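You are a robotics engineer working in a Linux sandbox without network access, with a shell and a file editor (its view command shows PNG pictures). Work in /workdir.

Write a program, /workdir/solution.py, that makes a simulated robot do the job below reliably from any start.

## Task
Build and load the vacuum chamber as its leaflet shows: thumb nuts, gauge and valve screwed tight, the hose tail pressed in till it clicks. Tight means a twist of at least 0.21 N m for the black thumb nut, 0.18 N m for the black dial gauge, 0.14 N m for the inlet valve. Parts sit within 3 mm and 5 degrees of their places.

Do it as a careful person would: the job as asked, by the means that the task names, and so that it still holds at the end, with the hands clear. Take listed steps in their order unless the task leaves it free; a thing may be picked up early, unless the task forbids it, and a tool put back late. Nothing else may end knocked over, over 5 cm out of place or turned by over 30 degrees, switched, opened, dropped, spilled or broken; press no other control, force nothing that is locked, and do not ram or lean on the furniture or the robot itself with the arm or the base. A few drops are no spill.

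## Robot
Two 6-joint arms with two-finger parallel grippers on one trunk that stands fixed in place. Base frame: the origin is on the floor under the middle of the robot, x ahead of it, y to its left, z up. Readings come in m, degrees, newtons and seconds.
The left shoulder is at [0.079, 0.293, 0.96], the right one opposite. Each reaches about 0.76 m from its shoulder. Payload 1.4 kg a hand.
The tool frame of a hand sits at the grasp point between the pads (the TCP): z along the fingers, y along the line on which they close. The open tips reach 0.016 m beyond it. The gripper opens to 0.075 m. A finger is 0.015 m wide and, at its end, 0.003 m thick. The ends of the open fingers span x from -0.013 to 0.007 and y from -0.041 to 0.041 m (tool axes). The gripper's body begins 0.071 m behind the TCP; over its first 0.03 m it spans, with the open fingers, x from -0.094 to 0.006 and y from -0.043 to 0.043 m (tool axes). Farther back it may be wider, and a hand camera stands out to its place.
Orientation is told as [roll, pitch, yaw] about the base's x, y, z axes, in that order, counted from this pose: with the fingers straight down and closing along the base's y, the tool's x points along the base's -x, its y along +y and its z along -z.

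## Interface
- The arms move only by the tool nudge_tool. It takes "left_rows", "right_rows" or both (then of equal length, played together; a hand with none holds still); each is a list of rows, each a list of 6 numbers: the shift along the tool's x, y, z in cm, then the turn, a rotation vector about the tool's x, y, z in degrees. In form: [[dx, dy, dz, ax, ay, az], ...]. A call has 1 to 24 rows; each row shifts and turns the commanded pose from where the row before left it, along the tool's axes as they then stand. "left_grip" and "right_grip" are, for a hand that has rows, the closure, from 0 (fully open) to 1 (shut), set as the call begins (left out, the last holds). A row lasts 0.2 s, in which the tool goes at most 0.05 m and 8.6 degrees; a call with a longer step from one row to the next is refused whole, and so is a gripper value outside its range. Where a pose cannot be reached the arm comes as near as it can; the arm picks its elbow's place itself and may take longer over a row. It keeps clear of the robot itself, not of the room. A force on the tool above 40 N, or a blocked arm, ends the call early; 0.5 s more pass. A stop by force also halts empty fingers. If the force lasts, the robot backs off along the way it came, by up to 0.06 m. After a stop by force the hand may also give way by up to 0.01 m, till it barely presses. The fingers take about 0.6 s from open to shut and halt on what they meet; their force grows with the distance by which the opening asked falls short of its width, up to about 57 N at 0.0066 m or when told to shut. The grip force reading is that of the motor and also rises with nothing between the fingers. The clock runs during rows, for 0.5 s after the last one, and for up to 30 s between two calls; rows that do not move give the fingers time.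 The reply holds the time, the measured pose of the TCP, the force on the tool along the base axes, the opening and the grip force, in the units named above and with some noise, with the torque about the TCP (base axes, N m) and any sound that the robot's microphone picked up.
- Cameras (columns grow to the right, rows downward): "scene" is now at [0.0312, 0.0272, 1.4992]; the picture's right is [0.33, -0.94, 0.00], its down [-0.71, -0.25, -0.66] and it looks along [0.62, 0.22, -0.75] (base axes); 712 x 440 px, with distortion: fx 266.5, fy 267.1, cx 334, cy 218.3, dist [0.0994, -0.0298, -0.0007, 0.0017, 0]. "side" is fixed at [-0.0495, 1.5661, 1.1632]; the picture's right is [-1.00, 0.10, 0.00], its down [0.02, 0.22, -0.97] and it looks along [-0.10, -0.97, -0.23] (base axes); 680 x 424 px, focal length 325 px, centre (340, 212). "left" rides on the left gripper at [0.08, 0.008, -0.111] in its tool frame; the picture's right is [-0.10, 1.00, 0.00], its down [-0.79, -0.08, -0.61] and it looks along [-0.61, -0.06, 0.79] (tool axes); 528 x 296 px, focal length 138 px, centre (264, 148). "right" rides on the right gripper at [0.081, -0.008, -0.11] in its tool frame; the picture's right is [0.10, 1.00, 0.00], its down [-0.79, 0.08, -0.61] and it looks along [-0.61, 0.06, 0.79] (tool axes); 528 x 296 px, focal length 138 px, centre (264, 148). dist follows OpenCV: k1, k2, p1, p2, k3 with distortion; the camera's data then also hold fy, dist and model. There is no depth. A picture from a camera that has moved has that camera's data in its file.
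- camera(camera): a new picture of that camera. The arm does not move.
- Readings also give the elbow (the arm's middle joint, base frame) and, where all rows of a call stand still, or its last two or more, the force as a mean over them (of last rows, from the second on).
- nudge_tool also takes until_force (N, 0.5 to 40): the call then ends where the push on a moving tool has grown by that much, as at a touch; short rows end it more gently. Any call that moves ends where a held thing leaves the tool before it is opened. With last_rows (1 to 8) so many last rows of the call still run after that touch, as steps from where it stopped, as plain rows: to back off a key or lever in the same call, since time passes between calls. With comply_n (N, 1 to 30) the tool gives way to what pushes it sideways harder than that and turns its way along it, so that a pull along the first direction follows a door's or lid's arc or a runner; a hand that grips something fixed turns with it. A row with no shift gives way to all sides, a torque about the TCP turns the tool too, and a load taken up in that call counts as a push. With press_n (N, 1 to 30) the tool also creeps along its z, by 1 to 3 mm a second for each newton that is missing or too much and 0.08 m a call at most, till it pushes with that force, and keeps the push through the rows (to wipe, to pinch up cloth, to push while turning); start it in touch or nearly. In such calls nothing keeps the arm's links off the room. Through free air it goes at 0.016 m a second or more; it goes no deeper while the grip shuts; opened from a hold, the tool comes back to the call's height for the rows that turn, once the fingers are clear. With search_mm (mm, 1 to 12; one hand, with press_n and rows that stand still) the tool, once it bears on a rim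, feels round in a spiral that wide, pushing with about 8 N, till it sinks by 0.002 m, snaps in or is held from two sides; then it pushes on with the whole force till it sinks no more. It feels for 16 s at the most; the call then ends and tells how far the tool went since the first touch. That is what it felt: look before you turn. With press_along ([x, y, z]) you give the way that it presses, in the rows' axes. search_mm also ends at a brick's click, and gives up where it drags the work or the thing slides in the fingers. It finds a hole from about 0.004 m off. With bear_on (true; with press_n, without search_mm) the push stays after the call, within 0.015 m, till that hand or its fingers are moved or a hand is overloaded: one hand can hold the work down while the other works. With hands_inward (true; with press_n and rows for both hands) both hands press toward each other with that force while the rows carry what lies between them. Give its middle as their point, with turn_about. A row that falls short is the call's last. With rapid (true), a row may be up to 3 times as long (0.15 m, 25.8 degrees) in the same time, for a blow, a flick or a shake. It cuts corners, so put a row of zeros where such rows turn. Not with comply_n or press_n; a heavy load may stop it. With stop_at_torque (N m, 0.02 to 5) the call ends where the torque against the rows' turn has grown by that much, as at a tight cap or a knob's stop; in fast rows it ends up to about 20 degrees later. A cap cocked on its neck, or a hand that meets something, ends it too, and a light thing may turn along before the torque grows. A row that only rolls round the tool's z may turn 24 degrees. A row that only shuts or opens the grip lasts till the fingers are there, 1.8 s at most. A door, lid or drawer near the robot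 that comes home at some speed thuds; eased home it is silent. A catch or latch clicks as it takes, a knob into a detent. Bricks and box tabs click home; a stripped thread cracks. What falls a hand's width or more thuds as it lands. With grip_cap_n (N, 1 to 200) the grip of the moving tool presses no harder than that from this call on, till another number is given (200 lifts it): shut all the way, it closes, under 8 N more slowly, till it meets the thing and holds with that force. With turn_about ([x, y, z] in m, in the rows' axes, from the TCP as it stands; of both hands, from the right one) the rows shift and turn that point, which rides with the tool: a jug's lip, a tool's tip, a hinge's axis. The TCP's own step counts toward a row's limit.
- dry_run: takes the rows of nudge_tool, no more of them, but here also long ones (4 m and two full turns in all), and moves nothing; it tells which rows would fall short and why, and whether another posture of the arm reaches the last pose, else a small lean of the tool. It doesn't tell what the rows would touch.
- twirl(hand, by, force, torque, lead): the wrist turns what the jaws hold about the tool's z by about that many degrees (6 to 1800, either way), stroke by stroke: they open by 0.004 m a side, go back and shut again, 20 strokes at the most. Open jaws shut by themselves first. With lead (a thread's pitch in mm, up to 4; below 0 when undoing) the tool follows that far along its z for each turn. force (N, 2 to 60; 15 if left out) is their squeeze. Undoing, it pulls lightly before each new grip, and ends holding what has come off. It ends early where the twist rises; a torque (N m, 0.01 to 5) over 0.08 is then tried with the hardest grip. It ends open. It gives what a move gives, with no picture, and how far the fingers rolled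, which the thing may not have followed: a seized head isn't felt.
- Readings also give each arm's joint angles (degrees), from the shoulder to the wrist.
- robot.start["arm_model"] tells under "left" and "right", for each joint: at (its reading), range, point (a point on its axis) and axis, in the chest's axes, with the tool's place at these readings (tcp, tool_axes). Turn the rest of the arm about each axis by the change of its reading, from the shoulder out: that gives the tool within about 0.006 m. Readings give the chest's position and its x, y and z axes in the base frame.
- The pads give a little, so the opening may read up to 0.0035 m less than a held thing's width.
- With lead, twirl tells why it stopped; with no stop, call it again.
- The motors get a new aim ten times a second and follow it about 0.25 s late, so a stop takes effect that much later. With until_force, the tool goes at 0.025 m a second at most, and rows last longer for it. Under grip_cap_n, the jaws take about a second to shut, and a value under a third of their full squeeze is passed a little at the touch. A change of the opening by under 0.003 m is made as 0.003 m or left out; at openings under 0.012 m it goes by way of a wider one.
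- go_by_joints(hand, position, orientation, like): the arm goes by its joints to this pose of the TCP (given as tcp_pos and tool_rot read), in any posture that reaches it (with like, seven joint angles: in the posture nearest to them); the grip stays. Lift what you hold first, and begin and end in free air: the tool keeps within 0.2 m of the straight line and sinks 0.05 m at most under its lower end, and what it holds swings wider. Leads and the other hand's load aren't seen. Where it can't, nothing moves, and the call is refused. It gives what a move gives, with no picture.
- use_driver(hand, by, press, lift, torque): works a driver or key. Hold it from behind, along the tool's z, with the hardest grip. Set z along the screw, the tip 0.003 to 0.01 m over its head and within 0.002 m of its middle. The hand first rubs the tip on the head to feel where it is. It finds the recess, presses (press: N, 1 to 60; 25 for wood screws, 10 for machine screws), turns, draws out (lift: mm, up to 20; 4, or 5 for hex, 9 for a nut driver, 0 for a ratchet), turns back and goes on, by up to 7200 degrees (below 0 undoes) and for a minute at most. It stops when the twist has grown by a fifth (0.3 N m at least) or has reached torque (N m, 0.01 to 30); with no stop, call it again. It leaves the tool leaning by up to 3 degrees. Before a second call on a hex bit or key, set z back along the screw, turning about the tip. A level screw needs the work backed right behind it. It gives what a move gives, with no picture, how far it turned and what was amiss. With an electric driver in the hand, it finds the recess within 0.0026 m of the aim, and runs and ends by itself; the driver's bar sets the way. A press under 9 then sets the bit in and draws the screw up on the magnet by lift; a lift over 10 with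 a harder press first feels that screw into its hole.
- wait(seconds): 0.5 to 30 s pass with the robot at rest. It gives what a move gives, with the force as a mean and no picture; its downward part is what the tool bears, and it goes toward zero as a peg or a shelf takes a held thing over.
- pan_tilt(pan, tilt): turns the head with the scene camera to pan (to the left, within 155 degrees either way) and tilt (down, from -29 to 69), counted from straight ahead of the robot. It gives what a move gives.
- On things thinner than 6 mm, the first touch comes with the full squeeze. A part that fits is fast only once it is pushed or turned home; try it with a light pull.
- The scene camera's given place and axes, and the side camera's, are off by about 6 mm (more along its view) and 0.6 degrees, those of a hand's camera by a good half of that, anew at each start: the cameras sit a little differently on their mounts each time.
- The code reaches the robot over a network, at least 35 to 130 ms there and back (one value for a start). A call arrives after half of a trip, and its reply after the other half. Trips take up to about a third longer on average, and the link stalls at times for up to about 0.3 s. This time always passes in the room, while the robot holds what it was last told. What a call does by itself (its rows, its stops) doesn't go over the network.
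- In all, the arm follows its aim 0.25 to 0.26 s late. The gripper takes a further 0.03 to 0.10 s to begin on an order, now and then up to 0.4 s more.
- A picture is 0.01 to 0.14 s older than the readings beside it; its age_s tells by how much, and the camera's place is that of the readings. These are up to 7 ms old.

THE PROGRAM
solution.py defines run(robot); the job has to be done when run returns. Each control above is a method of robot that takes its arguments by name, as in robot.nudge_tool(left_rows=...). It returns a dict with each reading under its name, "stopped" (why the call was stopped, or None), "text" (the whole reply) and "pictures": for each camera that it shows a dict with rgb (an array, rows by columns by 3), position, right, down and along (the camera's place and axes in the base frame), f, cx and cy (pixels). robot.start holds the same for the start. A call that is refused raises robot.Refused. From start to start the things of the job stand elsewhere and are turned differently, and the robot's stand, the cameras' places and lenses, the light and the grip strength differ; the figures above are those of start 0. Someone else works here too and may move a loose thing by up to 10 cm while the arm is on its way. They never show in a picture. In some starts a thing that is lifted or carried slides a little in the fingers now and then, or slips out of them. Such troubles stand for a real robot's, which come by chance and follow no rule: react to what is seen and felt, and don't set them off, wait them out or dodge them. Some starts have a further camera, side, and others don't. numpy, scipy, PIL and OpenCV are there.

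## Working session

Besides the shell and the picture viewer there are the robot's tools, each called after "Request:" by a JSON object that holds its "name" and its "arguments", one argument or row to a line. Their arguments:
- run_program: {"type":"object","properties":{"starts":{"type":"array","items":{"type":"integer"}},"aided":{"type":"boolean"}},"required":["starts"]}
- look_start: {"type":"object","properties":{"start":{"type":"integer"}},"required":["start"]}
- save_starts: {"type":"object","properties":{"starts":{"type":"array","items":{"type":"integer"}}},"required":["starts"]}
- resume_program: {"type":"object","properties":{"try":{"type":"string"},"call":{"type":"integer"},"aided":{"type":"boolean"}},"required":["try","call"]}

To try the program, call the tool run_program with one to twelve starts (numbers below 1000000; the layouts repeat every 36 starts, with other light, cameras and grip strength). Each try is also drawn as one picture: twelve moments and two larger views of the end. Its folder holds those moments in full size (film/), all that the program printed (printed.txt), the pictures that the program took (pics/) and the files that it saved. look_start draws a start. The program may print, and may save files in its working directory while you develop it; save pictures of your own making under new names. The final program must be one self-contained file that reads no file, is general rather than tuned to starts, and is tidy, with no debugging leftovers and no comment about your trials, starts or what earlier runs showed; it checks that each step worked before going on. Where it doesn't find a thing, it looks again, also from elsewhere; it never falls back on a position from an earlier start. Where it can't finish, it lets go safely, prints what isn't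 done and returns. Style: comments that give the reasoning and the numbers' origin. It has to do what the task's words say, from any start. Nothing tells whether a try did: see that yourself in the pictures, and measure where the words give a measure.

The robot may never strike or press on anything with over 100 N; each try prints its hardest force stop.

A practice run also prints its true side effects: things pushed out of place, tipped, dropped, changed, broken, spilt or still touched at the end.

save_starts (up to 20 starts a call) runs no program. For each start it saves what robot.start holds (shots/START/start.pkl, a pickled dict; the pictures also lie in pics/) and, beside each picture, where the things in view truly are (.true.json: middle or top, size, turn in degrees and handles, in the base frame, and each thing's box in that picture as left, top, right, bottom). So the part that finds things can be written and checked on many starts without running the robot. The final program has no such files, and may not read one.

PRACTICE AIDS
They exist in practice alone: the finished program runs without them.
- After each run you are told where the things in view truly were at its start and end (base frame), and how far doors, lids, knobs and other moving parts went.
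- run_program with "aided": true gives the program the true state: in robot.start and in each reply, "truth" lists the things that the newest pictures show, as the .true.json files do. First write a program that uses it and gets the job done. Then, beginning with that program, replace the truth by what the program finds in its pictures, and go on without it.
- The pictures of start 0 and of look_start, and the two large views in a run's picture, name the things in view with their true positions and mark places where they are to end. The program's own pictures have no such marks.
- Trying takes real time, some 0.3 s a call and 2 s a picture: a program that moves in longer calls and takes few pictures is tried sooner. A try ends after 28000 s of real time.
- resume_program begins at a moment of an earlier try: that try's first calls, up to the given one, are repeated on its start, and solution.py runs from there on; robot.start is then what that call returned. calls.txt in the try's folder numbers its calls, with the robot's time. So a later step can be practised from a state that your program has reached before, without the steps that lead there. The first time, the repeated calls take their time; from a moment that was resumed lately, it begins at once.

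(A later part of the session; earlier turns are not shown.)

```bash
cd /workdir && cat src/k_handling.py
```

```text
# ---------------------------------------------------------------------------
# Handling: taking a part, bringing it over its place under both hands' cameras, setting it in.
# ---------------------------------------------------------------------------

SQUEEZE = {"ring": 8, "washer": 40, "cradle": 20, "black gasket": 20, "red gasket": 20, "blank": 25, "nut": 40,
           "sinker": 35, "gauge": 35, "valve": 35, "tube": 45}  # N; the rest take the full grip
FULL_SQUEEZE = 200
LIFT, HOVER = 26 * MM, 13 * MM
HIDDEN = ("washer", "ring", "nut")  # from the side, a finger covers these
NO_OFFSET = np.zeros(6)


def nearest_turn(T, like, symmetry):
    """T turned about its own axis, as its symmetry allows, to lie as near as it can to `like`."""
    angle = yaw_of(inverse(T) @ like)
    return T @ flat(yaw=angle - (wrapped(angle, 2 * np.pi / symmetry) if symmetry else 0))


def pushing(*forces):
    return [np.r_[force, 0, 0, 0] for force in forces]


class Seat:
    """Where a part goes: `at` in the target's axes. Heights over that, in mm: `entry`, where it first meets
    what guides it; `rise`, from where it comes straight down; `drop`, where it is let go. It has `play` to
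    each side, and its yaw matters as much as it moves a point at `lever`."""

    def __init__(self, target, at, entry, rise, play, lever=0, drop=0):
        self.target, self.expected, self.at = target, target.T, pose(at=np.array(at) * MM)
        self.entry, self.rise, self.play, self.lever, self.drop = np.array([entry, rise, play, lever, drop]) * MM
        self.eyes = []  # the hands whose cameras see it

    @property
    def place(self):
        return self.target.T @ self.at

    def facing(self, T, arm):
        """T turned as near to the held part as the seat allows."""
        return nearest_turn(T, arm.part, arm.held.symmetry if self.lever else 0)


class Handling(Seeking):
    # ----- taking

    def on_table(self, thing, T=None):
        """The end of a plan at which a part lies now, or would lie at T."""
        there = thing if T is None else Thing(thing.kind, T)
        return [there.T] if toppled(there.T) else thing.alike(there.T), LIFT, SIDE_ROOM, self.standing([thing]) + [there]

    def find_again(self, thing, arm, doubt=8 * MM, seen=None):
        """Look at a part from nearby; returns its pose as this arm reads it, which was `seen` last time."""
        view, correction = self.look(arm), np.eye(4)
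        if thing.on_tray or thing.fitted:  # a small part's own outline tells its distance poorly
            correction, seen = self.anchored(view, self.one("tray" if thing.on_tray else "base")), None
        T = thing.T if seen is None else seen
        fit = self.sight(view, thing, T, doubt, 0.1 if thing.on_tray else 1.2)
        note("  sight", thing.kind, (fit.T[:3, 3] - thing.T[:3, 3]) * 1000, yaw_of(fit.T @ inverse(thing.T)) / DEG, fit.match, fit.seen)  #dev
        if fit.seen > 0.2:  # else it is hidden from here, and the grip will tell
            if fit.match < 0.35 * thing.plainness:
                raise Failed(f"the {thing.kind} is not where it was")
            self.set_pose(thing, fit.T)
            T = fit.T
        T = inverse(correction) @ T
        return turned(pose(thing.T[:3, :3], T[:3, 3]), yaw_of(T @ inverse(thing.T)) * EZ)

    def reach_for(self, plan, thing, rise=LIFT, side_room=SIDE_ROOM):
        """Bring the open fingers round a part; returns its pose in the tool's axes."""
        arm, held_at, tcp = plan.arm, inverse(thing.T) @ plan.poses[0] @ plan.grip.T, np.eye(4)
        way = upright_ways(arm, thing.T @ held_at, rise)
        self.make_room(arm, way)
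        arm.set_opening(plan.grip.width + 2 * side_room)
        self.go(arm, way[-1])
        T = self.find_again(thing, arm, (25 if thing.kind in PAINT else 10) * MM)
        arm.move(arm.hover(tcp, T @ held_at, 10 * MM, aside=3.5 * MM), 0.01)
        T = self.find_again(thing, arm, seen=T)
        goal = T @ held_at
        arm.trim(tcp, goal, 0.8 * MM)
        if 0 < plan.grip.tip < 1 * MM:  # a thin part on a bare top: the fingertips have to rest on that
            arm.swing_to(tcp[:3, 3], goal[2, 3] + 3 * MM)
            arm.dip(tcp[:3, 3], goal[2, 3] - 5 * MM)
            goal[2, 3] = arm.tool[2, 3] + plan.grip.tip
        else:
            arm.swing_to(tcp[:3, 3], goal[2, 3])
        note("  at grasp", (arm.tool[:3, 3] - goal[:3, 3]) * 1000, turn_vector(arm.tool @ inverse(goal)) / DEG)  #dev
        if norm(arm.tool[:3, 3] - goal[:3, 3]) > 6 * MM:
            raise Failed(f"the fingers do not get round the {thing.kind}")
        return inverse(arm.tool) @ goal @ inverse(plan.grip.T)

    def close_on(self, arm, thing, grip):
        arm.grip(0, grip_cap_n=SQUEEZE.get(thing.kind, FULL_SQUEEZE))
        note("  opening", arm.opening * 1000, arm.reading("finger_force"))  #dev
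        # The pads give by up to 3.5 mm; a curved wall reads 2 mm thicker than it is.
        if not max(grip.width - 4 * MM, 1 * MM) < arm.opening < grip.width + 4 * MM:
            raise Failed(f"the fingers closed to {arm.opening / MM:.1f} mm on the {thing.kind}")

    def take(self, plan, thing):
        arm, grip, in_hand = plan.arm, plan.grip, self.reach_for(plan, thing)
        self.close_on(arm, thing, grip)
        in_hand[1, 3] -= apply(in_hand, grip.T[:3, 3])[1]  # the closing fingers centre the part between them
        arm.held, arm.in_hand, arm.as_taken, arm.grasp = thing, in_hand, in_hand, grip
        thing.on_tray = thing.fitted = False
        arm.rise(LIFT)
        self.check_hold(arm, [self.look(arm)], 0.03)

    def check_hold(self, arm, views, margin, correction=np.eye(4)):
        """See how the part sits in the fingers; a change has to match better by `margin`.

        Between the pads a part can only slide, and swing about the line of grip.
        """
        thing, tool = arm.held, correction @ arm.tool
        if not arm.holds:
            raise Failed(f"the {thing.kind} has left the fingers")
        line, scale = tool[:3, 1], np.repeat([MM, DEG], 3)
        pads = flat(*apply(tool, 10 * MM * EZ), np.arctan2(-line[0], line[1]))  # level, with y along that line
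        own = inverse(tool @ arm.as_taken) @ pads
        to_part = np.kron(np.eye(2), own[:3, :3])
        to_part[:3, 3:] = np.cross(own[:3, 3], own[:3, :3].T).T
        spread = np.diag([2, 1.5, 2, 3, 5, 3] if arm.grasp.rough else [2, 0.7, 2, 0.7, 5, 0.7])
        if thing.kind in HIDDEN:  # so small an outline tells little of its distance and its swing
            sight = unit(apply(inverse(pads), views[0].T[:3, 3]) * [1, 0, 1])
            spread[:3, :3] -= 1.7 * np.outer(sight, sight)
            spread[4, 4] = 5 if thing.kind == "nut" else 1.2
        steps, spread = spread[np.ix_([0, 2, 4], [0, 2, 4])] * [1, 1, 0.5], to_part * scale @ spread

        def best(slips, prior=None):
            starts = [pads @ nudged(scale * [x, 0, z, 0, swing, 0]) @ inverse(pads) @ tool @ arm.in_hand
                      for x, z, swing in slips]
            return max((self.fit(views, thing, spread @ spread.T, start if prior is None else prior,
                                 (3, 2, 1.5, 1.5), start) for start in starts), key=lambda fit: fit.match)

        fit = best([(0, 0, 0), *steps, *-steps], tool @ arm.as_taken)
        if fit.match < 0.45:
            far = best(itertools.product([0], (0, -5, -10), (-24, -16, -8, 0, 8, 16, 24)))
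            if far.match > fit.match + 0.12:
                fit, arm.as_taken = far, inverse(tool) @ far.T
                note("    SLID")  #dev
        kept = self.fit(views, thing, [0.01] * 6, tool @ arm.in_hand, (1.5,))
        change = inverse(pads) @ fit.T @ inverse(tool @ arm.in_hand) @ pads  #dev
        note("    held", change[:3, 3] * 1000, turn_vector(change) / DEG, fit.match, kept.match, fit.seen, arm.opening * 1000)  #dev
        if max(fit.match, kept.match) < 0.2 * thing.plainness and fit.seen > 0.4:
            raise Failed(f"the {thing.kind} is not seen in the fingers")
        margin = 0.3 if thing.kind == "washer" else margin  # what lies behind it easily passes for its thin edge
        if fit.match > max(kept.match + margin, 0.3 * thing.plainness):
            arm.in_hand = inverse(tool) @ fit.T

    # ----- lining up

    def in_seat(self, thing, seat):
        """The end of a plan at which a part is let go in its seat."""
        poses = thing.alike(lifted(seat.place, seat.drop), any_turn=not seat.lever)
        return poses, seat.rise - seat.drop, SEAT_ROOM, self.standing([thing])

    def carry(self, arm, seat):
        """Bring the held part over its seat, turned as suits the way it now sits in the fingers."""
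        thing, actual = arm.held, copy.copy(arm.grasp)
        actual.T, actual.cost = inverse(arm.in_hand), -20
        plan = best_plan([arm], thing, [self.in_seat(thing, seat)], [actual, arm.grasp])
        if not plan.arm:
            raise Failed(f"the {thing.kind} can't be set in with this grip")
        mouth = lifted(plan.poses[0], seat.entry - seat.drop)
        way = upright_ways(arm, mouth @ inverse(arm.in_hand), seat.rise - seat.entry)
        self.make_room(arm, way)
        self.go(arm, way[-1], 0.02)
        foot = apply(mouth, thing.corners[::max(len(thing.corners) // 12, 1)] * [1, 1, 0.3])
        other, camera = self.other(arm), arm.chain.tool(way[0]) @ arm.mount
        seat.eyes = [arm, other] if thing.kind not in HIDDEN and self.watch(other, foot, camera, way) else [arm]
        arm.move(arm.hover(arm.in_hand, self.sight_seat(arm, seat, [arm]), HOVER), 0.006)
        checkpoint(self, "over " + thing.kind)  #dev

    def sight_seat(self, arm, seat, eyes):
        """See how the held part and its seat lie; returns the seat's mouth as the arm reads it."""
        views, target, base = [self.look(hand) for hand in eyes], seat.target, self.one("base")
        correction = [self.anchored(view, base) for view in views][0]
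        if target is not base:
            others = self.hiding(target, *[t for t in (base, self.one("lid")) if target.kind in ("rod", "port")])
            spread = np.array([1, 1, 0.5, 0.3, 0.3, 1]) * len(views) / 2
            fit = Fit(views, target.solids, seat.expected, spread, others, (2.5, 2, 1.5, 1.5))
            note("    target", (fit.T[:3, 3] - seat.expected[:3, 3]) * 1000, fit.match, fit.seen)  #dev
            target.T = fit.T if fit.match > 0.3 and fit.seen > 0.6 else target.T
        # Against the steel lid a single picture is faint: it has to speak clearly for a change.
        self.check_hold(arm, views, 0.15 if len(views) == 1 else 0, correction)
        return seat.facing(inverse(correction) @ lifted(seat.place, seat.entry), arm)

    def line_up(self, arm, seat, offset=NO_OFFSET, within=0.3 * MM):
        """Bring the held part to a few millimetres over its seat's mouth, shifted and turned by `offset`."""
        for _ in range(5):
            mouth = self.sight_seat(arm, seat, seat.eyes)
            goal = shifted(turned(mouth, offset[3:]), offset[:3])
            miss, above = arm.landing_miss(arm.in_hand, goal), arm.part[2, 3] - goal[2, 3]
            askew = tilt_of(inverse(goal) @ arm.landing(arm.in_hand, goal))
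            note("    miss", miss[:2] * 1000, miss[2] / DEG, "askew", askew / DEG, "above", above * 1000)  #dev
            if norm(miss[:2]) > 6 * MM or abs(miss[2]) > 3 * DEG or askew > 2.5 * DEG or above < 0.5 * MM:
                arm.move(arm.hover(arm.in_hand, goal, HOVER), 0.005)
            elif above < 8 * MM and norm(miss * [1, 1, seat.lever]) < 3 * MM:
                break
            arm.trim(arm.in_hand, goal, 0.8 * MM, seat.lever)
            arm.swing_to(arm.in_hand[:3, 3], goal[2, 3] + 5 * MM)
        arm.trim(arm.in_hand, goal, max(within, seat.play / 3), seat.lever)
        return mouth

    # ----- setting in and letting go

    def peck_in(self, arm, seat, pecks=9):
        """Sink the part into the mouth, and return that. While it lands on the rim, try where the hole most likely is.

        The hole is sought among guesses (x, y, z, yaw). The cameras place it to about 0.5 mm, now and then to 1.2;
        a single camera is less sure along its line of sight, and there the rim's height tells how far off it was.
        """
        depth, scale, count = min(7 * MM, seat.entry - seat.drop), np.array([1, 1, seat.lever]), 900
        sight = unit(arm.part[:3, 3] - (arm.tool @ arm.mount)[:3, 3]) * (2.0 if len(seat.eyes) == 1 else 0.5)
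        guesses = (self.random.normal(size=(count, 4)) * self.random.choice([0.5, 0.5, 1.2], (count, 1))
                   + np.outer(self.random.normal(size=count), np.r_[sight, 0])) * MM / arm.held.plainness
        holes, rims, offset = guesses[:, [0, 1, 3]] * [1, 1, 0.6 * (seat.lever > 0)], [], NO_OFFSET
        odds, near = np.ones(count), np.exp(-cdist(holes, holes, "sqeuclidean") / (2 * seat.play ** 2))
        for _ in range(pecks):
            mouth = self.line_up(arm, seat, offset)
            point, at = arm.in_hand[:3, 3], -arm.landing_miss(arm.in_hand, mouth) * scale
            rim = np.median(rims) if rims else 0.3 * MM
            for beyond in (5 * MM, depth + 2 * MM, depth + 6 * MM):
                arm.dip(point, mouth[2, 3] - beyond)
                under = mouth[2, 3] - arm.part[2, 3]
                if under > 0.65 * depth or -(0.8 if rims else 2) * MM < under - rim < 1 * MM:
                    break
            note("    under", under * 1000, "at", at * 1000, (arm.part - mouth)[:2, 3] * 1000)  #dev
            if under > 0.65 * depth:
                return mouth
            rims.append(under)
            odds *= 1 - 0.8 * np.exp(-(norm(holes - at) / seat.play) ** 4)
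            # The wrist and the pads give by about 0.3 mm under a peck.
            level = np.exp(-0.5 * ((np.median(rims[:3]) - 0.3 * MM + guesses[:, 2]) / (0.6 * MM)) ** 2) + 0.01
            x, y, yaw = holes[np.argmax(near @ (odds * level))] / np.maximum(scale, 1e-6)
            offset = np.array([x, y, 0, 0, 0, yaw])
            arm.swing_to(point, mouth[2, 3] - min(under, 0) + 4.5 * MM)
        return None

    def hook_on(self, arm, seat, back):
        """Thread a washer or a nut on its rod, from `back` mm short of it, and return the seat's mouth.

        Tipped, it lets the edge of the rod's end reach into its hole even if it is 2 mm off. Drawing the hole's
        wall against the rod then centres it, and there it is levelled.
        """
        space, point = Space(arm, self.standing()), arm.in_hand[:3, 3]

        def ease(tip):  # drawn away from the robot, it slides more readily
            q = arm.chain.solve(turned(lifted(arm.part, -HOVER), tip) @ inverse(arm.in_hand))
            return min(arm.room(q) / DEG, 8) - 2 * np.nan_to_num(space.crowding(q, arm.opening)) - 5 * tip @ arm.tool[:3, 1]

        tip = max((way * 17 * DEG * unit(arm.tool[:3, 1] * [1, 1, 0]) for way in (1, -1)), key=ease)
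        ahead = unit(np.cross(EZ, tip))  # the side that is raised
        arm.move(shifted(turned(arm.part, tip), -back * MM * ahead) @ inverse(arm.in_hand), 0.015)
        mouth = self.line_up(arm, seat, np.r_[-back * MM * ahead, tip], 0.7 * MM)
        arm.dip(point, mouth[2, 3] - 4 * MM)
        if arm.part[2, 3] > mouth[2, 3] + 1.5 * MM:
            arm.dip(point, mouth[2, 3] - 5 * MM)
        def tell(label):  #dev
            d = (arm.part - mouth)[:3, 3] * 1000  #dev
            note("    hook", label, np.array([d @ ahead, d @ unit(tip), d[2]]), "tip", tip @ arm.tool[:3, 1] / DEG, arm.reading("contact_force"))  #dev
        tell("touch")  #dev
        touch, force = arm.part[:3, 3], -2 * EZ
        for pull in (2.5, 4, 6):
            last, force = force, pull * ahead - 2 * EZ
            arm.move(shifted(arm.tool, 3 * MM * ahead - MM * EZ), 0.001, push=pushing(last, force), at=point)
            tell(f"swept{pull}")  #dev
            gone = arm.part[:3, 3] - touch
            if gone @ ahead > 11 * MM:
                return None
            if gone[2] < -2.5 * MM:
                break
        level = pose(mouth[:3, :3], arm.part[:3, 3] - 3 * MM * EZ)
        arm.move(level @ inverse(arm.in_hand), 0.012, push=pushing(force, 2.5 * (ahead - EZ), -2 * EZ), at=point)
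        tell("level")  #dev
        return mouth if touch[2] - arm.part[2, 3] > 3.5 * MM else None

    def lower(self, arm, seat, mouth):
        """Go on down from the mouth, harder while the part sticks; tells whether it got there."""
        goal, point = lifted(mouth, seat.drop - seat.entry), arm.in_hand[:3, 3]
        for force in (1 if seat.drop else 2, 3, 5):
            arm.move(goal @ inverse(arm.in_hand), 0.003, push=pushing(0 * EZ, -force * EZ), at=point)
            short = arm.part[:3, 3] - goal[:3, 3]
            note("    down", short * 1000, turn_vector(arm.part @ inverse(goal)) / DEG)  #dev
            if short[2] < 2.5 * MM:
                break
        return short[2] < 2.5 * MM and norm(short[:2]) < seat.play + 4.5 * MM

    def set_in(self, arm, seat):
        if seat.drop >= seat.entry:  # the fingers can't follow it in, but it has play enough to fall into place
            mouth = self.line_up(arm, seat)
            return arm.swing_to(arm.in_hand[:3, 3], mouth[2, 3])
        over = arm.tool
        for back in (4, 7.5, 1, 5.5, None) if seat.target.kind == "rod" else [None]:
            mouth = self.hook_on(arm, seat, back) if back else self.peck_in(arm, seat)
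            if mouth is not None and self.lower(arm, seat, mouth):
                return None
            arm.rise(over[2, 3] - arm.tool[2, 3])
            arm.move(over)
        raise Failed(f"the {arm.held.kind} does not go into its seat")

    def let_go(self, arm, T, rise, side_room):
        thing, width = arm.held, arm.grasp.width
        arm.rest()
        arm.grip(width + 2 * side_room)
        thing.T, arm.held = T, None
        arm.rise(rise)

    def sits(self, thing, eyes):
        """Whether a part that was built in is seen in its place."""
        views = [self.look(hand) for hand in eyes]
        for view in views:
            self.anchored(view, self.one("base"))
        fit = max((self.fit(views, thing, (1, 1, 1.5, 1.5, 1.5, 3), reaches=(3, 2, 1.5, 1.5), start=lifted(thing.T, by * MM))
                   for by in (0, 2)), key=lambda fit: fit.match)
        note("  SITS", thing.kind, (fit.T - thing.T)[:3, 3] * 1000, turn_vector(fit.T @ inverse(thing.T)) / DEG, fit.match, fit.seen)  #dev
        return fit.match > 0.45 * thing.plainness and norm((fit.T - thing.T)[:3, 3]) < 4.5 * MM
```

```bash
cd /workdir && cat src/m_screwing.py
```

```text
# ---------------------------------------------------------------------------
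# Screwing and pressing. With the fingers upright the arms hardly reach the lid, so the
# hand stays leaned and circles the screw's axis, stroke by stroke.
# ---------------------------------------------------------------------------

TURNS = np.arange(-270, 271, 5) * DEG  # of the hand about a screw, counted from facing away from the shoulder
QUICK, SLOW = 16 * DEG, 7.5 * DEG  # per row
# N m. Turning freely, the joints' friction reads 0 to 0.11; so a reading this much over "tight" proves it.
SURE_TWIST, AIMED_TWIST = 0.16, 0.20
TWIST_PER_TURN = 0.007 / DEG  # on its seat, a screw's twist grows by a little less than this


class Thread:
    """How a kind of part is screwed: the twist that makes it tight (N m), pitch and way from where the thread
    takes it to just over its seat (mm), its pinch, the opening to swing back with (mm), the squeeze to run it
    down with (N), and the turn after which its faces repeat (degrees; 0 for round)."""

    def __init__(self, tight, pitch, way, pinch, opening, squeeze, faces=0):
        self.tight, self.pinch, self.squeeze, self.faces = tight, pinch, squeeze, faces * DEG
        self.pitch, self.way, self.opening = pitch * MM / (2 * np.pi), way * MM, opening * MM


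THREADS = {"nut": Thread(0.21, 1.25, 7.1, (30, 4, 15), 52, 16),
           "valve": Thread(0.14, 1.3, 3.5, (19, 32, 43.7), 42, 16),
           "gauge": Thread(0.18, 1.3, 3.5, (22, 36, 52), 74, 16, 90)}
BEAR_DOWN = pushing(-EZ, -EZ)


class Crank:
    """One arm's grip on an upright screw, and the range of turns that it can hold it at."""

    def __init__(self, arm, at, grip, space, opening):
        self.arm, self.grip, self.at, self.lead, self.squeeze = arm, grip, at.copy(), np.zeros(3), 0
        out = at[:2] - arm.chain.root[:2]
        angles = np.arctan2(out[1], out[0]) + TURNS - yaw_of(grip.T @ pose(FINGERS_DOWN))
        q = np.stack([self.joints(angles), self.joints(angles, LIFT * EZ)])
        able = arm.room(q).min(0) > 5 * DEG
        able[able] = space.clearance(q[0, able], opening) > 2 * MM
        runs = [list(run) for good, run in itertools.groupby(range(len(angles)), lambda k: able[k]) if good]
        run = max(runs, key=lambda run: len(run) - 0.01 * abs(TURNS[run].mean()), default=[0])
        self.low, self.high = angles[run[0]], angles[run[-1]]
        self.span = self.high - self.low

    def joints(self, angles, shift=0.0):
        poses = np.tile(np.eye(4), (len(angles), 1, 1))
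        poses[:, :3, :3], poses[:, :3, 3] = about(2, np.asarray(angles)), self.at + shift
        return self.arm.chain.solve(poses @ self.grip.T)

    @property
    def angle(self):
        middle = (self.low + self.high) / 2
        return middle + wrapped(yaw_of(self.arm.tool @ inverse(self.grip.T)) - middle)

    @property
    def point(self):
        return inverse(self.grip.T)[:3, 3]

    @property
    def off_axis(self):
        return apply(self.arm.tool, self.point) - self.at

    def swing(self, to, shift, step, **options):
        """Circle the axis to an angle, `step` a row, and end `shift` from it."""
        count = int(max(abs(to - self.angle) / step, norm(shift - self.off_axis) / (4 * MM))) + 2
        speed = np.minimum(np.minimum(np.arange(count) + 1, count - np.arange(count)), 2.0)
        share = np.cumsum(speed) / speed.sum()
        path = self.joints(self.angle + share * (to - self.angle), self.off_axis + np.outer(share, shift - self.off_axis))
        if np.isnan(path).any():
            raise Failed(f"out of the {self.arm.side} arm's reach")
        self.arm.follow(path, at=self.point, rapid=True, **options)

    def swing_back(self, to, opening):
        """With open fingers. Each swing ends off the axis by much the same, so the next one is led by that."""
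        self.arm.set_opening(opening)
        self.swing(to, self.lead, QUICK, wait=True)
        self.lead, self.squeeze = np.clip(self.lead - 0.6 * self.off_axis, -5 * MM, 5 * MM), 0
        self.centre(to)

    def centre(self, angle):
        lead = np.zeros(3)
        for _ in range(5):
            note("     off", self.off_axis * 1000, (self.angle - angle) / DEG)  #dev
            if norm(self.off_axis[:2]) > 4.5 * MM:
                self.swing(angle, lead, SLOW)
                lead = lead - 0.6 * self.off_axis
            elif abs(self.off_axis[2]) > 4 * MM:
                self.arm.swing_to(self.point, self.at[2])
            else:
                return
        raise Failed(f"the {self.arm.side} hand does not get round the screw")


class Screwing(Arranging):
    def best_crank(self, thing):
        thread, things = THREADS[thing.kind], self.standing([thing])
        cranks = [Crank(arm, thing.T[:3, 3], Grip((0, 0), 90 * DEG, lean, *thread.pinch), Space(arm, things), thread.opening)
                  for arm in self.arms for lean in LEANS[1:]]
        crank = max(cranks, key=lambda crank: min(crank.span, 200 * DEG) - abs(crank.grip.lean - 20 * DEG))
        if crank.span < max(thread.faces + 10 * DEG, 25 * DEG):
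            raise Failed(f"neither hand can turn the {thing.kind}")
        return crank

    def start_angle(self, crank, thing):
        """The farthest back that the fingers can take a screw."""
        faces = THREADS[thing.kind].faces
        return crank.high - ((crank.high - yaw_of(thing.T)) % faces if faces else 0)

    def take_up(self, thing):
        """Bring the open fingers of the better hand round a screw."""
        crank, thread = self.best_crank(thing), THREADS[thing.kind]
        arm, angles = crank.arm, np.linspace(crank.low, crank.high, 7)
        note("CRANK", thing.kind, arm.side, crank.span / DEG, crank.grip.lean / DEG)  #dev
        self.make_room(arm, np.vstack([crank.joints(angles), crank.joints(angles, LIFT * EZ)]))
        arm.set_opening(thread.opening)
        self.go(arm, crank.joints([self.start_angle(crank, thing)], LIFT * EZ)[0])
        view = self.look(arm)
        correction = self.anchored(view, self.one("base"))
        yaws = np.arange(-24, 25, 8) * DEG if thread.faces else [0]
        fit = max((self.fit([view], thing, (0.5, 0.5, 2, 0.5, 0.5, 5), thing.T @ flat(yaw=yaw)) for yaw in yaws),
                  key=lambda fit: fit.match - 0.3 * abs(yaw_of(fit.T @ inverse(thing.T))))
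        note("  screw", (fit.T[:3, 3] - thing.T[:3, 3]) * 1000, turn_vector(fit.T @ inverse(thing.T)) / DEG, fit.match, fit.seen)  #dev
        if fit.match < 0.25 * thing.plainness and fit.seen > 0.3:
            raise Failed(f"the {thing.kind} is not on its thread")
        thing.T = flat(*thing.T[:3, 3], yaw_of(fit.T))
        crank.at = apply(inverse(correction), thing.T[:3, 3])
        crank.swing(self.start_angle(crank, thing), np.zeros(3), SLOW)
        crank.centre(self.start_angle(crank, thing))
        return crank

    def turn_by(self, crank, thing, angle, squeeze, step):
        """Turn a screw in by up to this angle, with a new grip if need be; returns the twist read at the end."""
        thread, arm = THREADS[thing.kind], crank.arm
        if crank.angle - crank.low < min(angle, 20 * DEG):
            crank.swing_back(self.start_angle(crank, thing), thread.opening)
        start, closing = crank.angle, squeeze != crank.squeeze
        angle, crank.squeeze = min(angle, start - crank.low), squeeze
        sink = np.clip(thing.slack, 0, thread.pitch * angle)
        if closing and not arm.at_ease:
            arm.rest()
        arm.set_opening(0)
        try:
            crank.swing(start - angle, crank.off_axis * [1, 1, 0] - sink * EZ, step, push=BEAR_DOWN, wait=closing,
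                        hold=2 if step == SLOW else 0, grip_cap_n=squeeze)
        finally:
            thing.T = lifted(thing.T, -sink) @ flat(yaw=crank.angle - start)
            thing.slack -= thread.pitch * (start - crank.angle)
            crank.at[2] -= sink
        note("   turned", thing.kind, (thread.way - thing.slack) / thread.pitch / DEG, "lag", (angle - start + crank.angle) / DEG, "Mz", arm.reading("moment")[2], "F", arm.reading("contact_force"), "off", crank.off_axis * 1000, arm.opening * 1000)  #dev
        if arm.opening < crank.grip.width - 5 * MM or norm(crank.off_axis[:2]) > 12 * MM:
            raise Failed(f"the fingers have slipped off the {thing.kind}")
        if thread.faces:  # its faces lie against the pads
            thing.T = nearest_turn(flat(*thing.T[:3, 3], crank.angle), thing.T, round(2 * np.pi / thread.faces))
        return arm.reading("moment")[2]

    def screw(self, thing, tighten=True):
        """Run a screw down with a grip that would slip before the thread strips, then tighten it in short steps.

        Returns how far it was turned.
        """
        thread, crank, slack = THREADS[thing.kind], self.take_up(thing), thing.slack
        while thing.slack > thread.pitch * 20 * DEG:
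            self.turn_by(crank, thing, thing.slack / thread.pitch, thread.squeeze, QUICK)
        while tighten:
            if thing.slack < -6 * MM:
                raise Failed(f"the {thing.kind} turns without getting tight")
            angle = np.clip((thread.tight + AIMED_TWIST - thing.twist) / TWIST_PER_TURN, 8 * DEG, 50 * DEG)
            thing.twist = self.turn_by(crank, thing, angle, FULL_SQUEEZE, SLOW)
            tighten = thing.twist < thread.tight + SURE_TWIST
        crank.arm.rest()
        crank.arm.grip(thread.opening)
        crank.arm.rise(LIFT)
        return (slack - thing.slack) / thread.pitch

    def press_home(self, tail):
        """Press the hose tail, which stands in the valve, harder and harder till it clicks."""
        poses, *rest = self.on_table(tail)
        grips = [Grip((0, 0), 0, lean, 8, 13.5, 30) for lean in LEANS]
        plan = best_plan(self.arms, tail, [(self.random.permutation(poses)[:12], *rest)], grips)  # each try differs
        if not plan.arm:
            raise Failed("neither hand can press the hose tail")
        arm, point = plan.arm, self.reach_for(plan, tail, side_room=6 * MM)[:3, 3]
        self.close_on(arm, tail, plan.grip)
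        read, clicked = arm.read(), self.link.heard()
        for force in range(14, 51, 6):
            arm.bear(read, point, -force * EZ)
            clicked = self.link.heard("click", "snap")
            note("   press", force, (arm.chain.tool(arm.read()) - arm.chain.tool(read))[:3, 3] * 1000, arm.reading("contact_force"), arm.opening * 1000)  #dev
            if clicked or norm(arm.reading("contact_force")) > 32:  # the robot stops at 40 N
                break
        arm.bear(read, point, 0 * EZ)
        fast = clicked or self.stands_pull(arm, tail)
        arm.rest()
        arm.grip(20 * MM)
        arm.rise(LIFT + 10 * MM)
        if not fast:
            raise Failed("the hose tail does not click in")

    def stands_pull(self, arm, tail):
        """Pull with so light a grip that the fingers slide up a tail that is fast; a loose one comes along."""
        other = self.other(arm)
        eyes = [arm] + [other] * self.watch(other, apply(tail.T, tail.corners), arm.tool @ arm.mount)
        arm.rest()
        arm.grip(16 * MM)
        arm.grip(0, grip_cap_n=2)
        arm.rise(8 * MM)
        views = [self.look(hand) for hand in eyes]
        for view in views:
            self.anchored(view, self.one("base"))
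        home = self.one("valve").T @ pose(at=VALVE_TOP * MM * EZ)
        fit = max((self.fit(views, tail, (1, 1, 1, 2, 2, 1), lifted(home, by * MM), (2, 1.5, 1.5)) for by in range(0, 15, 2)),
                  key=lambda fit: fit.match)
        note("   pulled", (fit.T - home)[:3, 3] * 1000, fit.match)  #dev
        return fit.T[2, 3] - home[2, 3] < 2 * MM
```

```bash
cd /workdir && cat src/i_cell.py
```

```text
# ---------------------------------------------------------------------------
# The robot at its table: looking, getting about, and keeping track of the things.
# ---------------------------------------------------------------------------

# Places for the left hand's camera, mirrored for the right: TCP, then heading, lean and roll in degrees.
# They differ in every joint, so that each joint's offset shows, and stay 7 cm over the rods.
SURVEY = [((0.30, 0.42, 0.99), 5, 10, 0), ((0.47, 0.44, 0.98), -20, 30, 15), ((0.50, 0.22, 0.98), -25, 28, -20),
          ((0.36, 0.22, 0.98), -55, 20, -35), ((0.33, 0.13, 0.99), 10, 20, 25), ((0.45, 0.05, 0.99), -35, 42, 0),
          ((0.27, 0.26, 0.97), -30, 5, 10)]
PARKED = ((0.24, 0.56, 1.06), 55, 25, 0)  # out of the head camera's way
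WORKSPACE = (0.15, -0.45), (0.92, 0.72)
HEAD_TURNS = [(4, 55), (22, 50), (-16, 50)]  # pan and tilt; the first shows the whole workspace
COUNTS = {"nut": 3}


class Cell:
    def __init__(self, robot):
        self.link = Link(robot)
        self.arms = [Arm(self.link, side) for side in ("left", "right")]
        self.things, self.gains, self.head_error, self.random = [], {}, np.eye(4), np.random.default_rng(0)
        self.front = self.left_end = None  # the table's edges
        self.first_views = []

    def all(self, kind):
        return [thing for thing in self.things if thing.kind == kind]

    def one(self, kind):
        return self.all(kind)[0]

    def other(self, arm):
        return self.arms[arm is self.arms[0]]

    def standing(self, but=()):
        return [t for t in self.things if t not in but and all(t is not arm.held for arm in self.arms)]

    # ----- getting about

    def posture(self, arm, place):
        at, *angles = place
        heading, lean, roll = np.array(angles) * DEG * [arm.chain.sign, 1, arm.chain.sign]
        return arm.chain.solve(pose(hand_axes(heading, lean, roll), np.array(at) * [1, arm.chain.sign, 1]))

    def go(self, arm, q, pace=0.03, may_park=True):
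        """Go round the things with a wide margin; failing that, with the other arm parked, or with a narrow one."""
        arm.realign()
        for margin in (0.018, 0.018, 0.008) if may_park else (0.018, 0.008):
            path = Space(arm, self.standing(), self.other(arm)).route(arm.q, q, arm.opening, margin)
            if path is not None:
                return arm.follow(arm.timed(path, pace))
            note("  no way", arm.side, margin)  #dev
            if may_park:
                self.park(self.other(arm))
        raise Failed(f"no clear way for the {arm.side} arm")

    def park(self, arm):
        q = self.posture(arm, PARKED)
        if norm(q - arm.q) > 10 * DEG:
            self.go(arm, q, 0.035, False)

    def make_room(self, arm, postures):
        """Park the other arm if it stands near these postures."""
        other = self.other(arm)
        if Space(other, [], arm, postures).clearance(other.q, other.opening) < 0.012:
            self.park(other)

    # ----- looking

    def look(self, arm=None):
        """A picture from a hand's camera, or else from the head's."""
        if arm:
            view = arm.look()
        else:
            view = View(self.link.call("camera", camera="scene")["pictures"]["scene"])
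            view.T = view.T @ self.head_error
        view.balance(self.gains.get(arm.side if arm else "scene", np.ones(3)))
        view.hands = [(hand_solids(a.opening, a.chain.sign), a.tool) for a in self.arms if a is not arm]
        return view

    def look_over(self, turn_number=0):
        for arm in self.arms:
            if not arm.held:
                self.park(arm)
        pan, tilt = HEAD_TURNS[turn_number]
        self.link.call("pan_tilt", pan=pan, tilt=tilt)
        return self.look()

    def hiding(self, *but):
        """The things that may stand between a camera and a part."""
        for arm in self.arms:
            if arm.held:
                arm.held.T = arm.part
        return [(t.solids, t.T) for t in self.things if t not in but and t.solids
                and any(norm(t.T[:2, 3] - b.T[:2, 3]) < 0.2 for b in but)]

    def fit(self, views, thing, spread, T=None, reaches=(4, 3, 2, 1.5, 1.5), start=None):
        return Fit(views, thing.solids, thing.T if T is None else T, spread, self.hiding(thing), reaches, start)

    def sight(self, view, thing, T, doubt, rise):
        """The best fit of a resting part that may lie up to `doubt` beside T, and `rise` mm over or under it."""
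        starts, outline = [T], Outline(view, thing.solids, T, self.hiding(thing))
        if len(outline.at) > 5:
            starts.insert(0, shifted(T, outline.best_slide(T, doubt)[0]))
        spread = level_spread(T, (5, 5, rise, 0.4, 0.4, 5))
        return max((self.fit([view], thing, spread, T, (3, 3, 2, 1.5, 1.5)) for T in starts), key=lambda fit: fit.match)

    def set_pose(self, thing, T):
        """Take over a part's place and yaw, for it and all that is built on it or lies on it."""
        change = flat(*T[:2, 3], 0, yaw_of(T @ inverse(thing.T))) @ inverse(flat(*thing.T[:2, 3]))
        for other in self.things:
            if other is thing or {"base": other.fitted, "tray": other.on_tray}.get(thing.kind):
                other.T = change @ other.T

    def anchored(self, view, main):
        """Correct a view's pose so that it shows the base or the tray as known; returns the correction."""
        anchors = [main] + [t for t in self.things if (t.on_tray if main.kind == "tray" else t.fitted and t.kind == "lid")]
        solids = [solid.moved(inverse(main.T) @ t.T) for t in anchors for solid in t.solids]
        start, others, fits = inverse(view.arm.corrections.get(main.kind, np.eye(4))) @ main.T, self.hiding(*anchors), []
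        spread = (3, 3, 3, 0.5, 0.5, 0.5) if main.kind == "base" else (5, 5, 2, 0.4, 0.4, 1.5)
        for reaches in ((5, 4, 3, 2, 1.5, 1.5), (3, 2, 1.5, 1.5)):
            fits.append(Fit([view], solids, main.T, spread, others, reaches, start))
            start = pose(main.T[:3, :3], fits[0].T[:3, 3])  # the shiny rods can hold a fit at a wrong turn
        fit = max(fits, key=lambda fit: fit.match)
        correction = view.arm.corrections[main.kind] = main.T @ inverse(fit.T) if fit.match > 0.3 else np.eye(4)
        note("    anchor", view.arm.side, (fit.T[:3, 3] - main.T[:3, 3]) * 1000, turn_vector(fit.T @ inverse(main.T)) / DEG, fit.match, fit.seen)  #dev
        if fit.match < 0.25 and fit.seen > 0.3:
            raise Failed(f"the {main.kind} is not where it was")
        view.T = correction @ view.T
        return correction

    def watch(self, arm, points, camera, postures=None, steep=False, sought=None):
        """Put a hand's camera where it sees these points well, across the line of sight of another camera,
        and clear of the other arm in its postures. Tells whether it got there."""
        worker, middle, count = self.other(arm), points.mean(0), 6000
        around_z, up, far, aside, lean, roll = self.random.uniform(
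            [-180 * DEG, 10 * DEG, 0.10, -60 * DEG, 20 * DEG, -25 * DEG],
            [180 * DEG, 50 * DEG, 0.32, 60 * DEG, 85 * DEG, 25 * DEG], (count, 6)).T
        up, lean = up + steep * 30 * DEG, lean - steep * 20 * DEG
        poses = np.tile(np.eye(4), (count, 1, 1))
        poses[:, :3, :3] = about(2, around_z + np.pi + aside) @ about(1, -lean) @ about(2, roll) @ FINGERS_DOWN
        poses[:, :3, 3] = (middle + far[:, None] * (about(2, around_z) @ about(1, -up))[..., 0]
                           - poses[:, :3, :3] @ arm.mount[:3, 3])
        q = np.vstack([arm.q, arm.chain.solve(poses)])
        stay = np.arange(len(q)) == 0
        able = arm.room(q) > 3 * DEG
        q, stay = q[able], stay[able]
        cameras = arm.chain.tool(q) @ arm.mount
        seen = (points - cameras[:, None, :3, 3]) @ cameras[:, :3, :3]
        slopes = seen[..., :2] / np.maximum(seen[..., 2:], 0.01)
        # The picture spans slopes of 1.9 by 1.07; its own fingers fill the half with y over 0.
        inside = (np.abs(slopes[..., 0]) < 1.7) & (slopes[..., 1] > -0.98) & (slopes[..., 1] < -0.08)
        sight, other_sight = (unit(middle - T[..., :3, 3]) for T in (cameras, camera))
        merit = inside.mean(1) ** 2 * norm(np.cross(sight, other_sight)) / (norm(seen.mean(1)) + 0.05) * (1 + 0.3 * stay)
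        some = np.argsort(-merit)[:500]
        clearance = Space(arm, self.standing(), worker, postures).clearance(q[some], arm.opening)
        some = some[clearance > (0.029 if sought else 0.015)][:80]  # a sought part may lie anywhere near
        tool = worker.tool if postures is None else worker.chain.tool(postures[0])
        hiding = [(hand_solids(worker.opening, worker.chain.sign), tool)] + [
            (t.solids, t.T) for t in self.standing([sought])
            if t.kind in ("base", "tray", "lid", "gauge", "valve", "blank", "sinker") and norm(t.T[:2, 3] - middle[:2]) < 0.25]
        for k in some:
            merit[k] *= unhidden(points, cameras[k, :3, 3], hiding).mean()
        for k in sorted(some, key=lambda k: -merit[k])[:5]:
            try:
                note("  watch", merit[k], stay[k], (cameras[k, :3, 3] - middle) * 1000)  #dev
                if not stay[k]:
                    self.go(arm, q[k], may_park=False)
                return bool(merit[k] > 0.3)
            except Failed:
                continue
        return False

    # ----- the first look round

    def survey(self):
        # Until the things are found, all up to the rods' height counts as taken.
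        self.things = [Thing("unknown", np.eye(4), [box((170, 900), (-900, 900), (700, 915))])]
        views = [self.look_over()]
        for arm in self.arms:
            for place in SURVEY:
                self.go(arm, self.posture(arm, place), 0.035)
                views.append(self.look(arm))
            self.park(arm)
        for arm in (None, *self.arms):
            own = [view for view in views if view.arm is arm]
            gains = wood_gains(own, grid(np.arange(0.36, 0.66, 0.01), np.arange(-0.1, 0.5, 0.01), TABLE))
            self.gains[arm.side if arm else "scene"] = gains
            for view in own:
                view.balance(gains)
        calibration = Calibration(self.arms, views)
        self.head_error = calibration.head_error
        self.find_parts(views)
        level = [thing for thing in self.things if thing.kind not in ("tube", "tray")]
        calibration.level(level, [TABLE + PAINT[thing.kind][0] * MM for thing in level])
        self.head_error = calibration.head_error
        for thing in self.things:
            T = flat(*thing.T[:2, 3], TABLE + PAINT[thing.kind][0] * MM, yaw_of(thing.T))
            thing.T = Fit(nearest_views(views, T), thing.solids, T, (6, 6, 0.3, 0.05, 0.05, 3), self.hiding(thing),
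                          reaches=(5, 4, 3, 2, 1.5, 1.5)).T
        tray, gasket = self.one("tray"), self.one("black gasket")
        self.things += [*tray_parts(tray), Thing("battens", flat(*gasket.T[:2, 3], TABLE)), Thing("clutter", tray.T)]
        self.first_views, (self.front, self.left_end) = views, table_edges(views[0])

    def find_parts(self, views):
        found = []
        for kind in PAINT:
            count = COUNTS.get(kind, 1)
            known = found + [part for tray in found if tray.kind == "tray" for part in tray_parts(tray)]
            fits = search(views, kind, *WORKSPACE, known, count)
            for turn_number in range(1, len(HEAD_TURNS)):
                if len(fits) < count:
                    fits = search([self.look_over(turn_number)] + views[1:], kind, *WORKSPACE, known, count)
            for view in views[1:]:
                if len(fits) < count:
                    fits += search([view] + [v for v in views if v is not view], kind, *WORKSPACE,
                                   known + [Thing(kind, fit.T) for fit in fits], count - len(fits))
            if len(fits) < count:
                raise Failed(f"the {kind} was not found")
            found += [Thing(kind, fit.T) for fit in fits]
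        self.things = found
```

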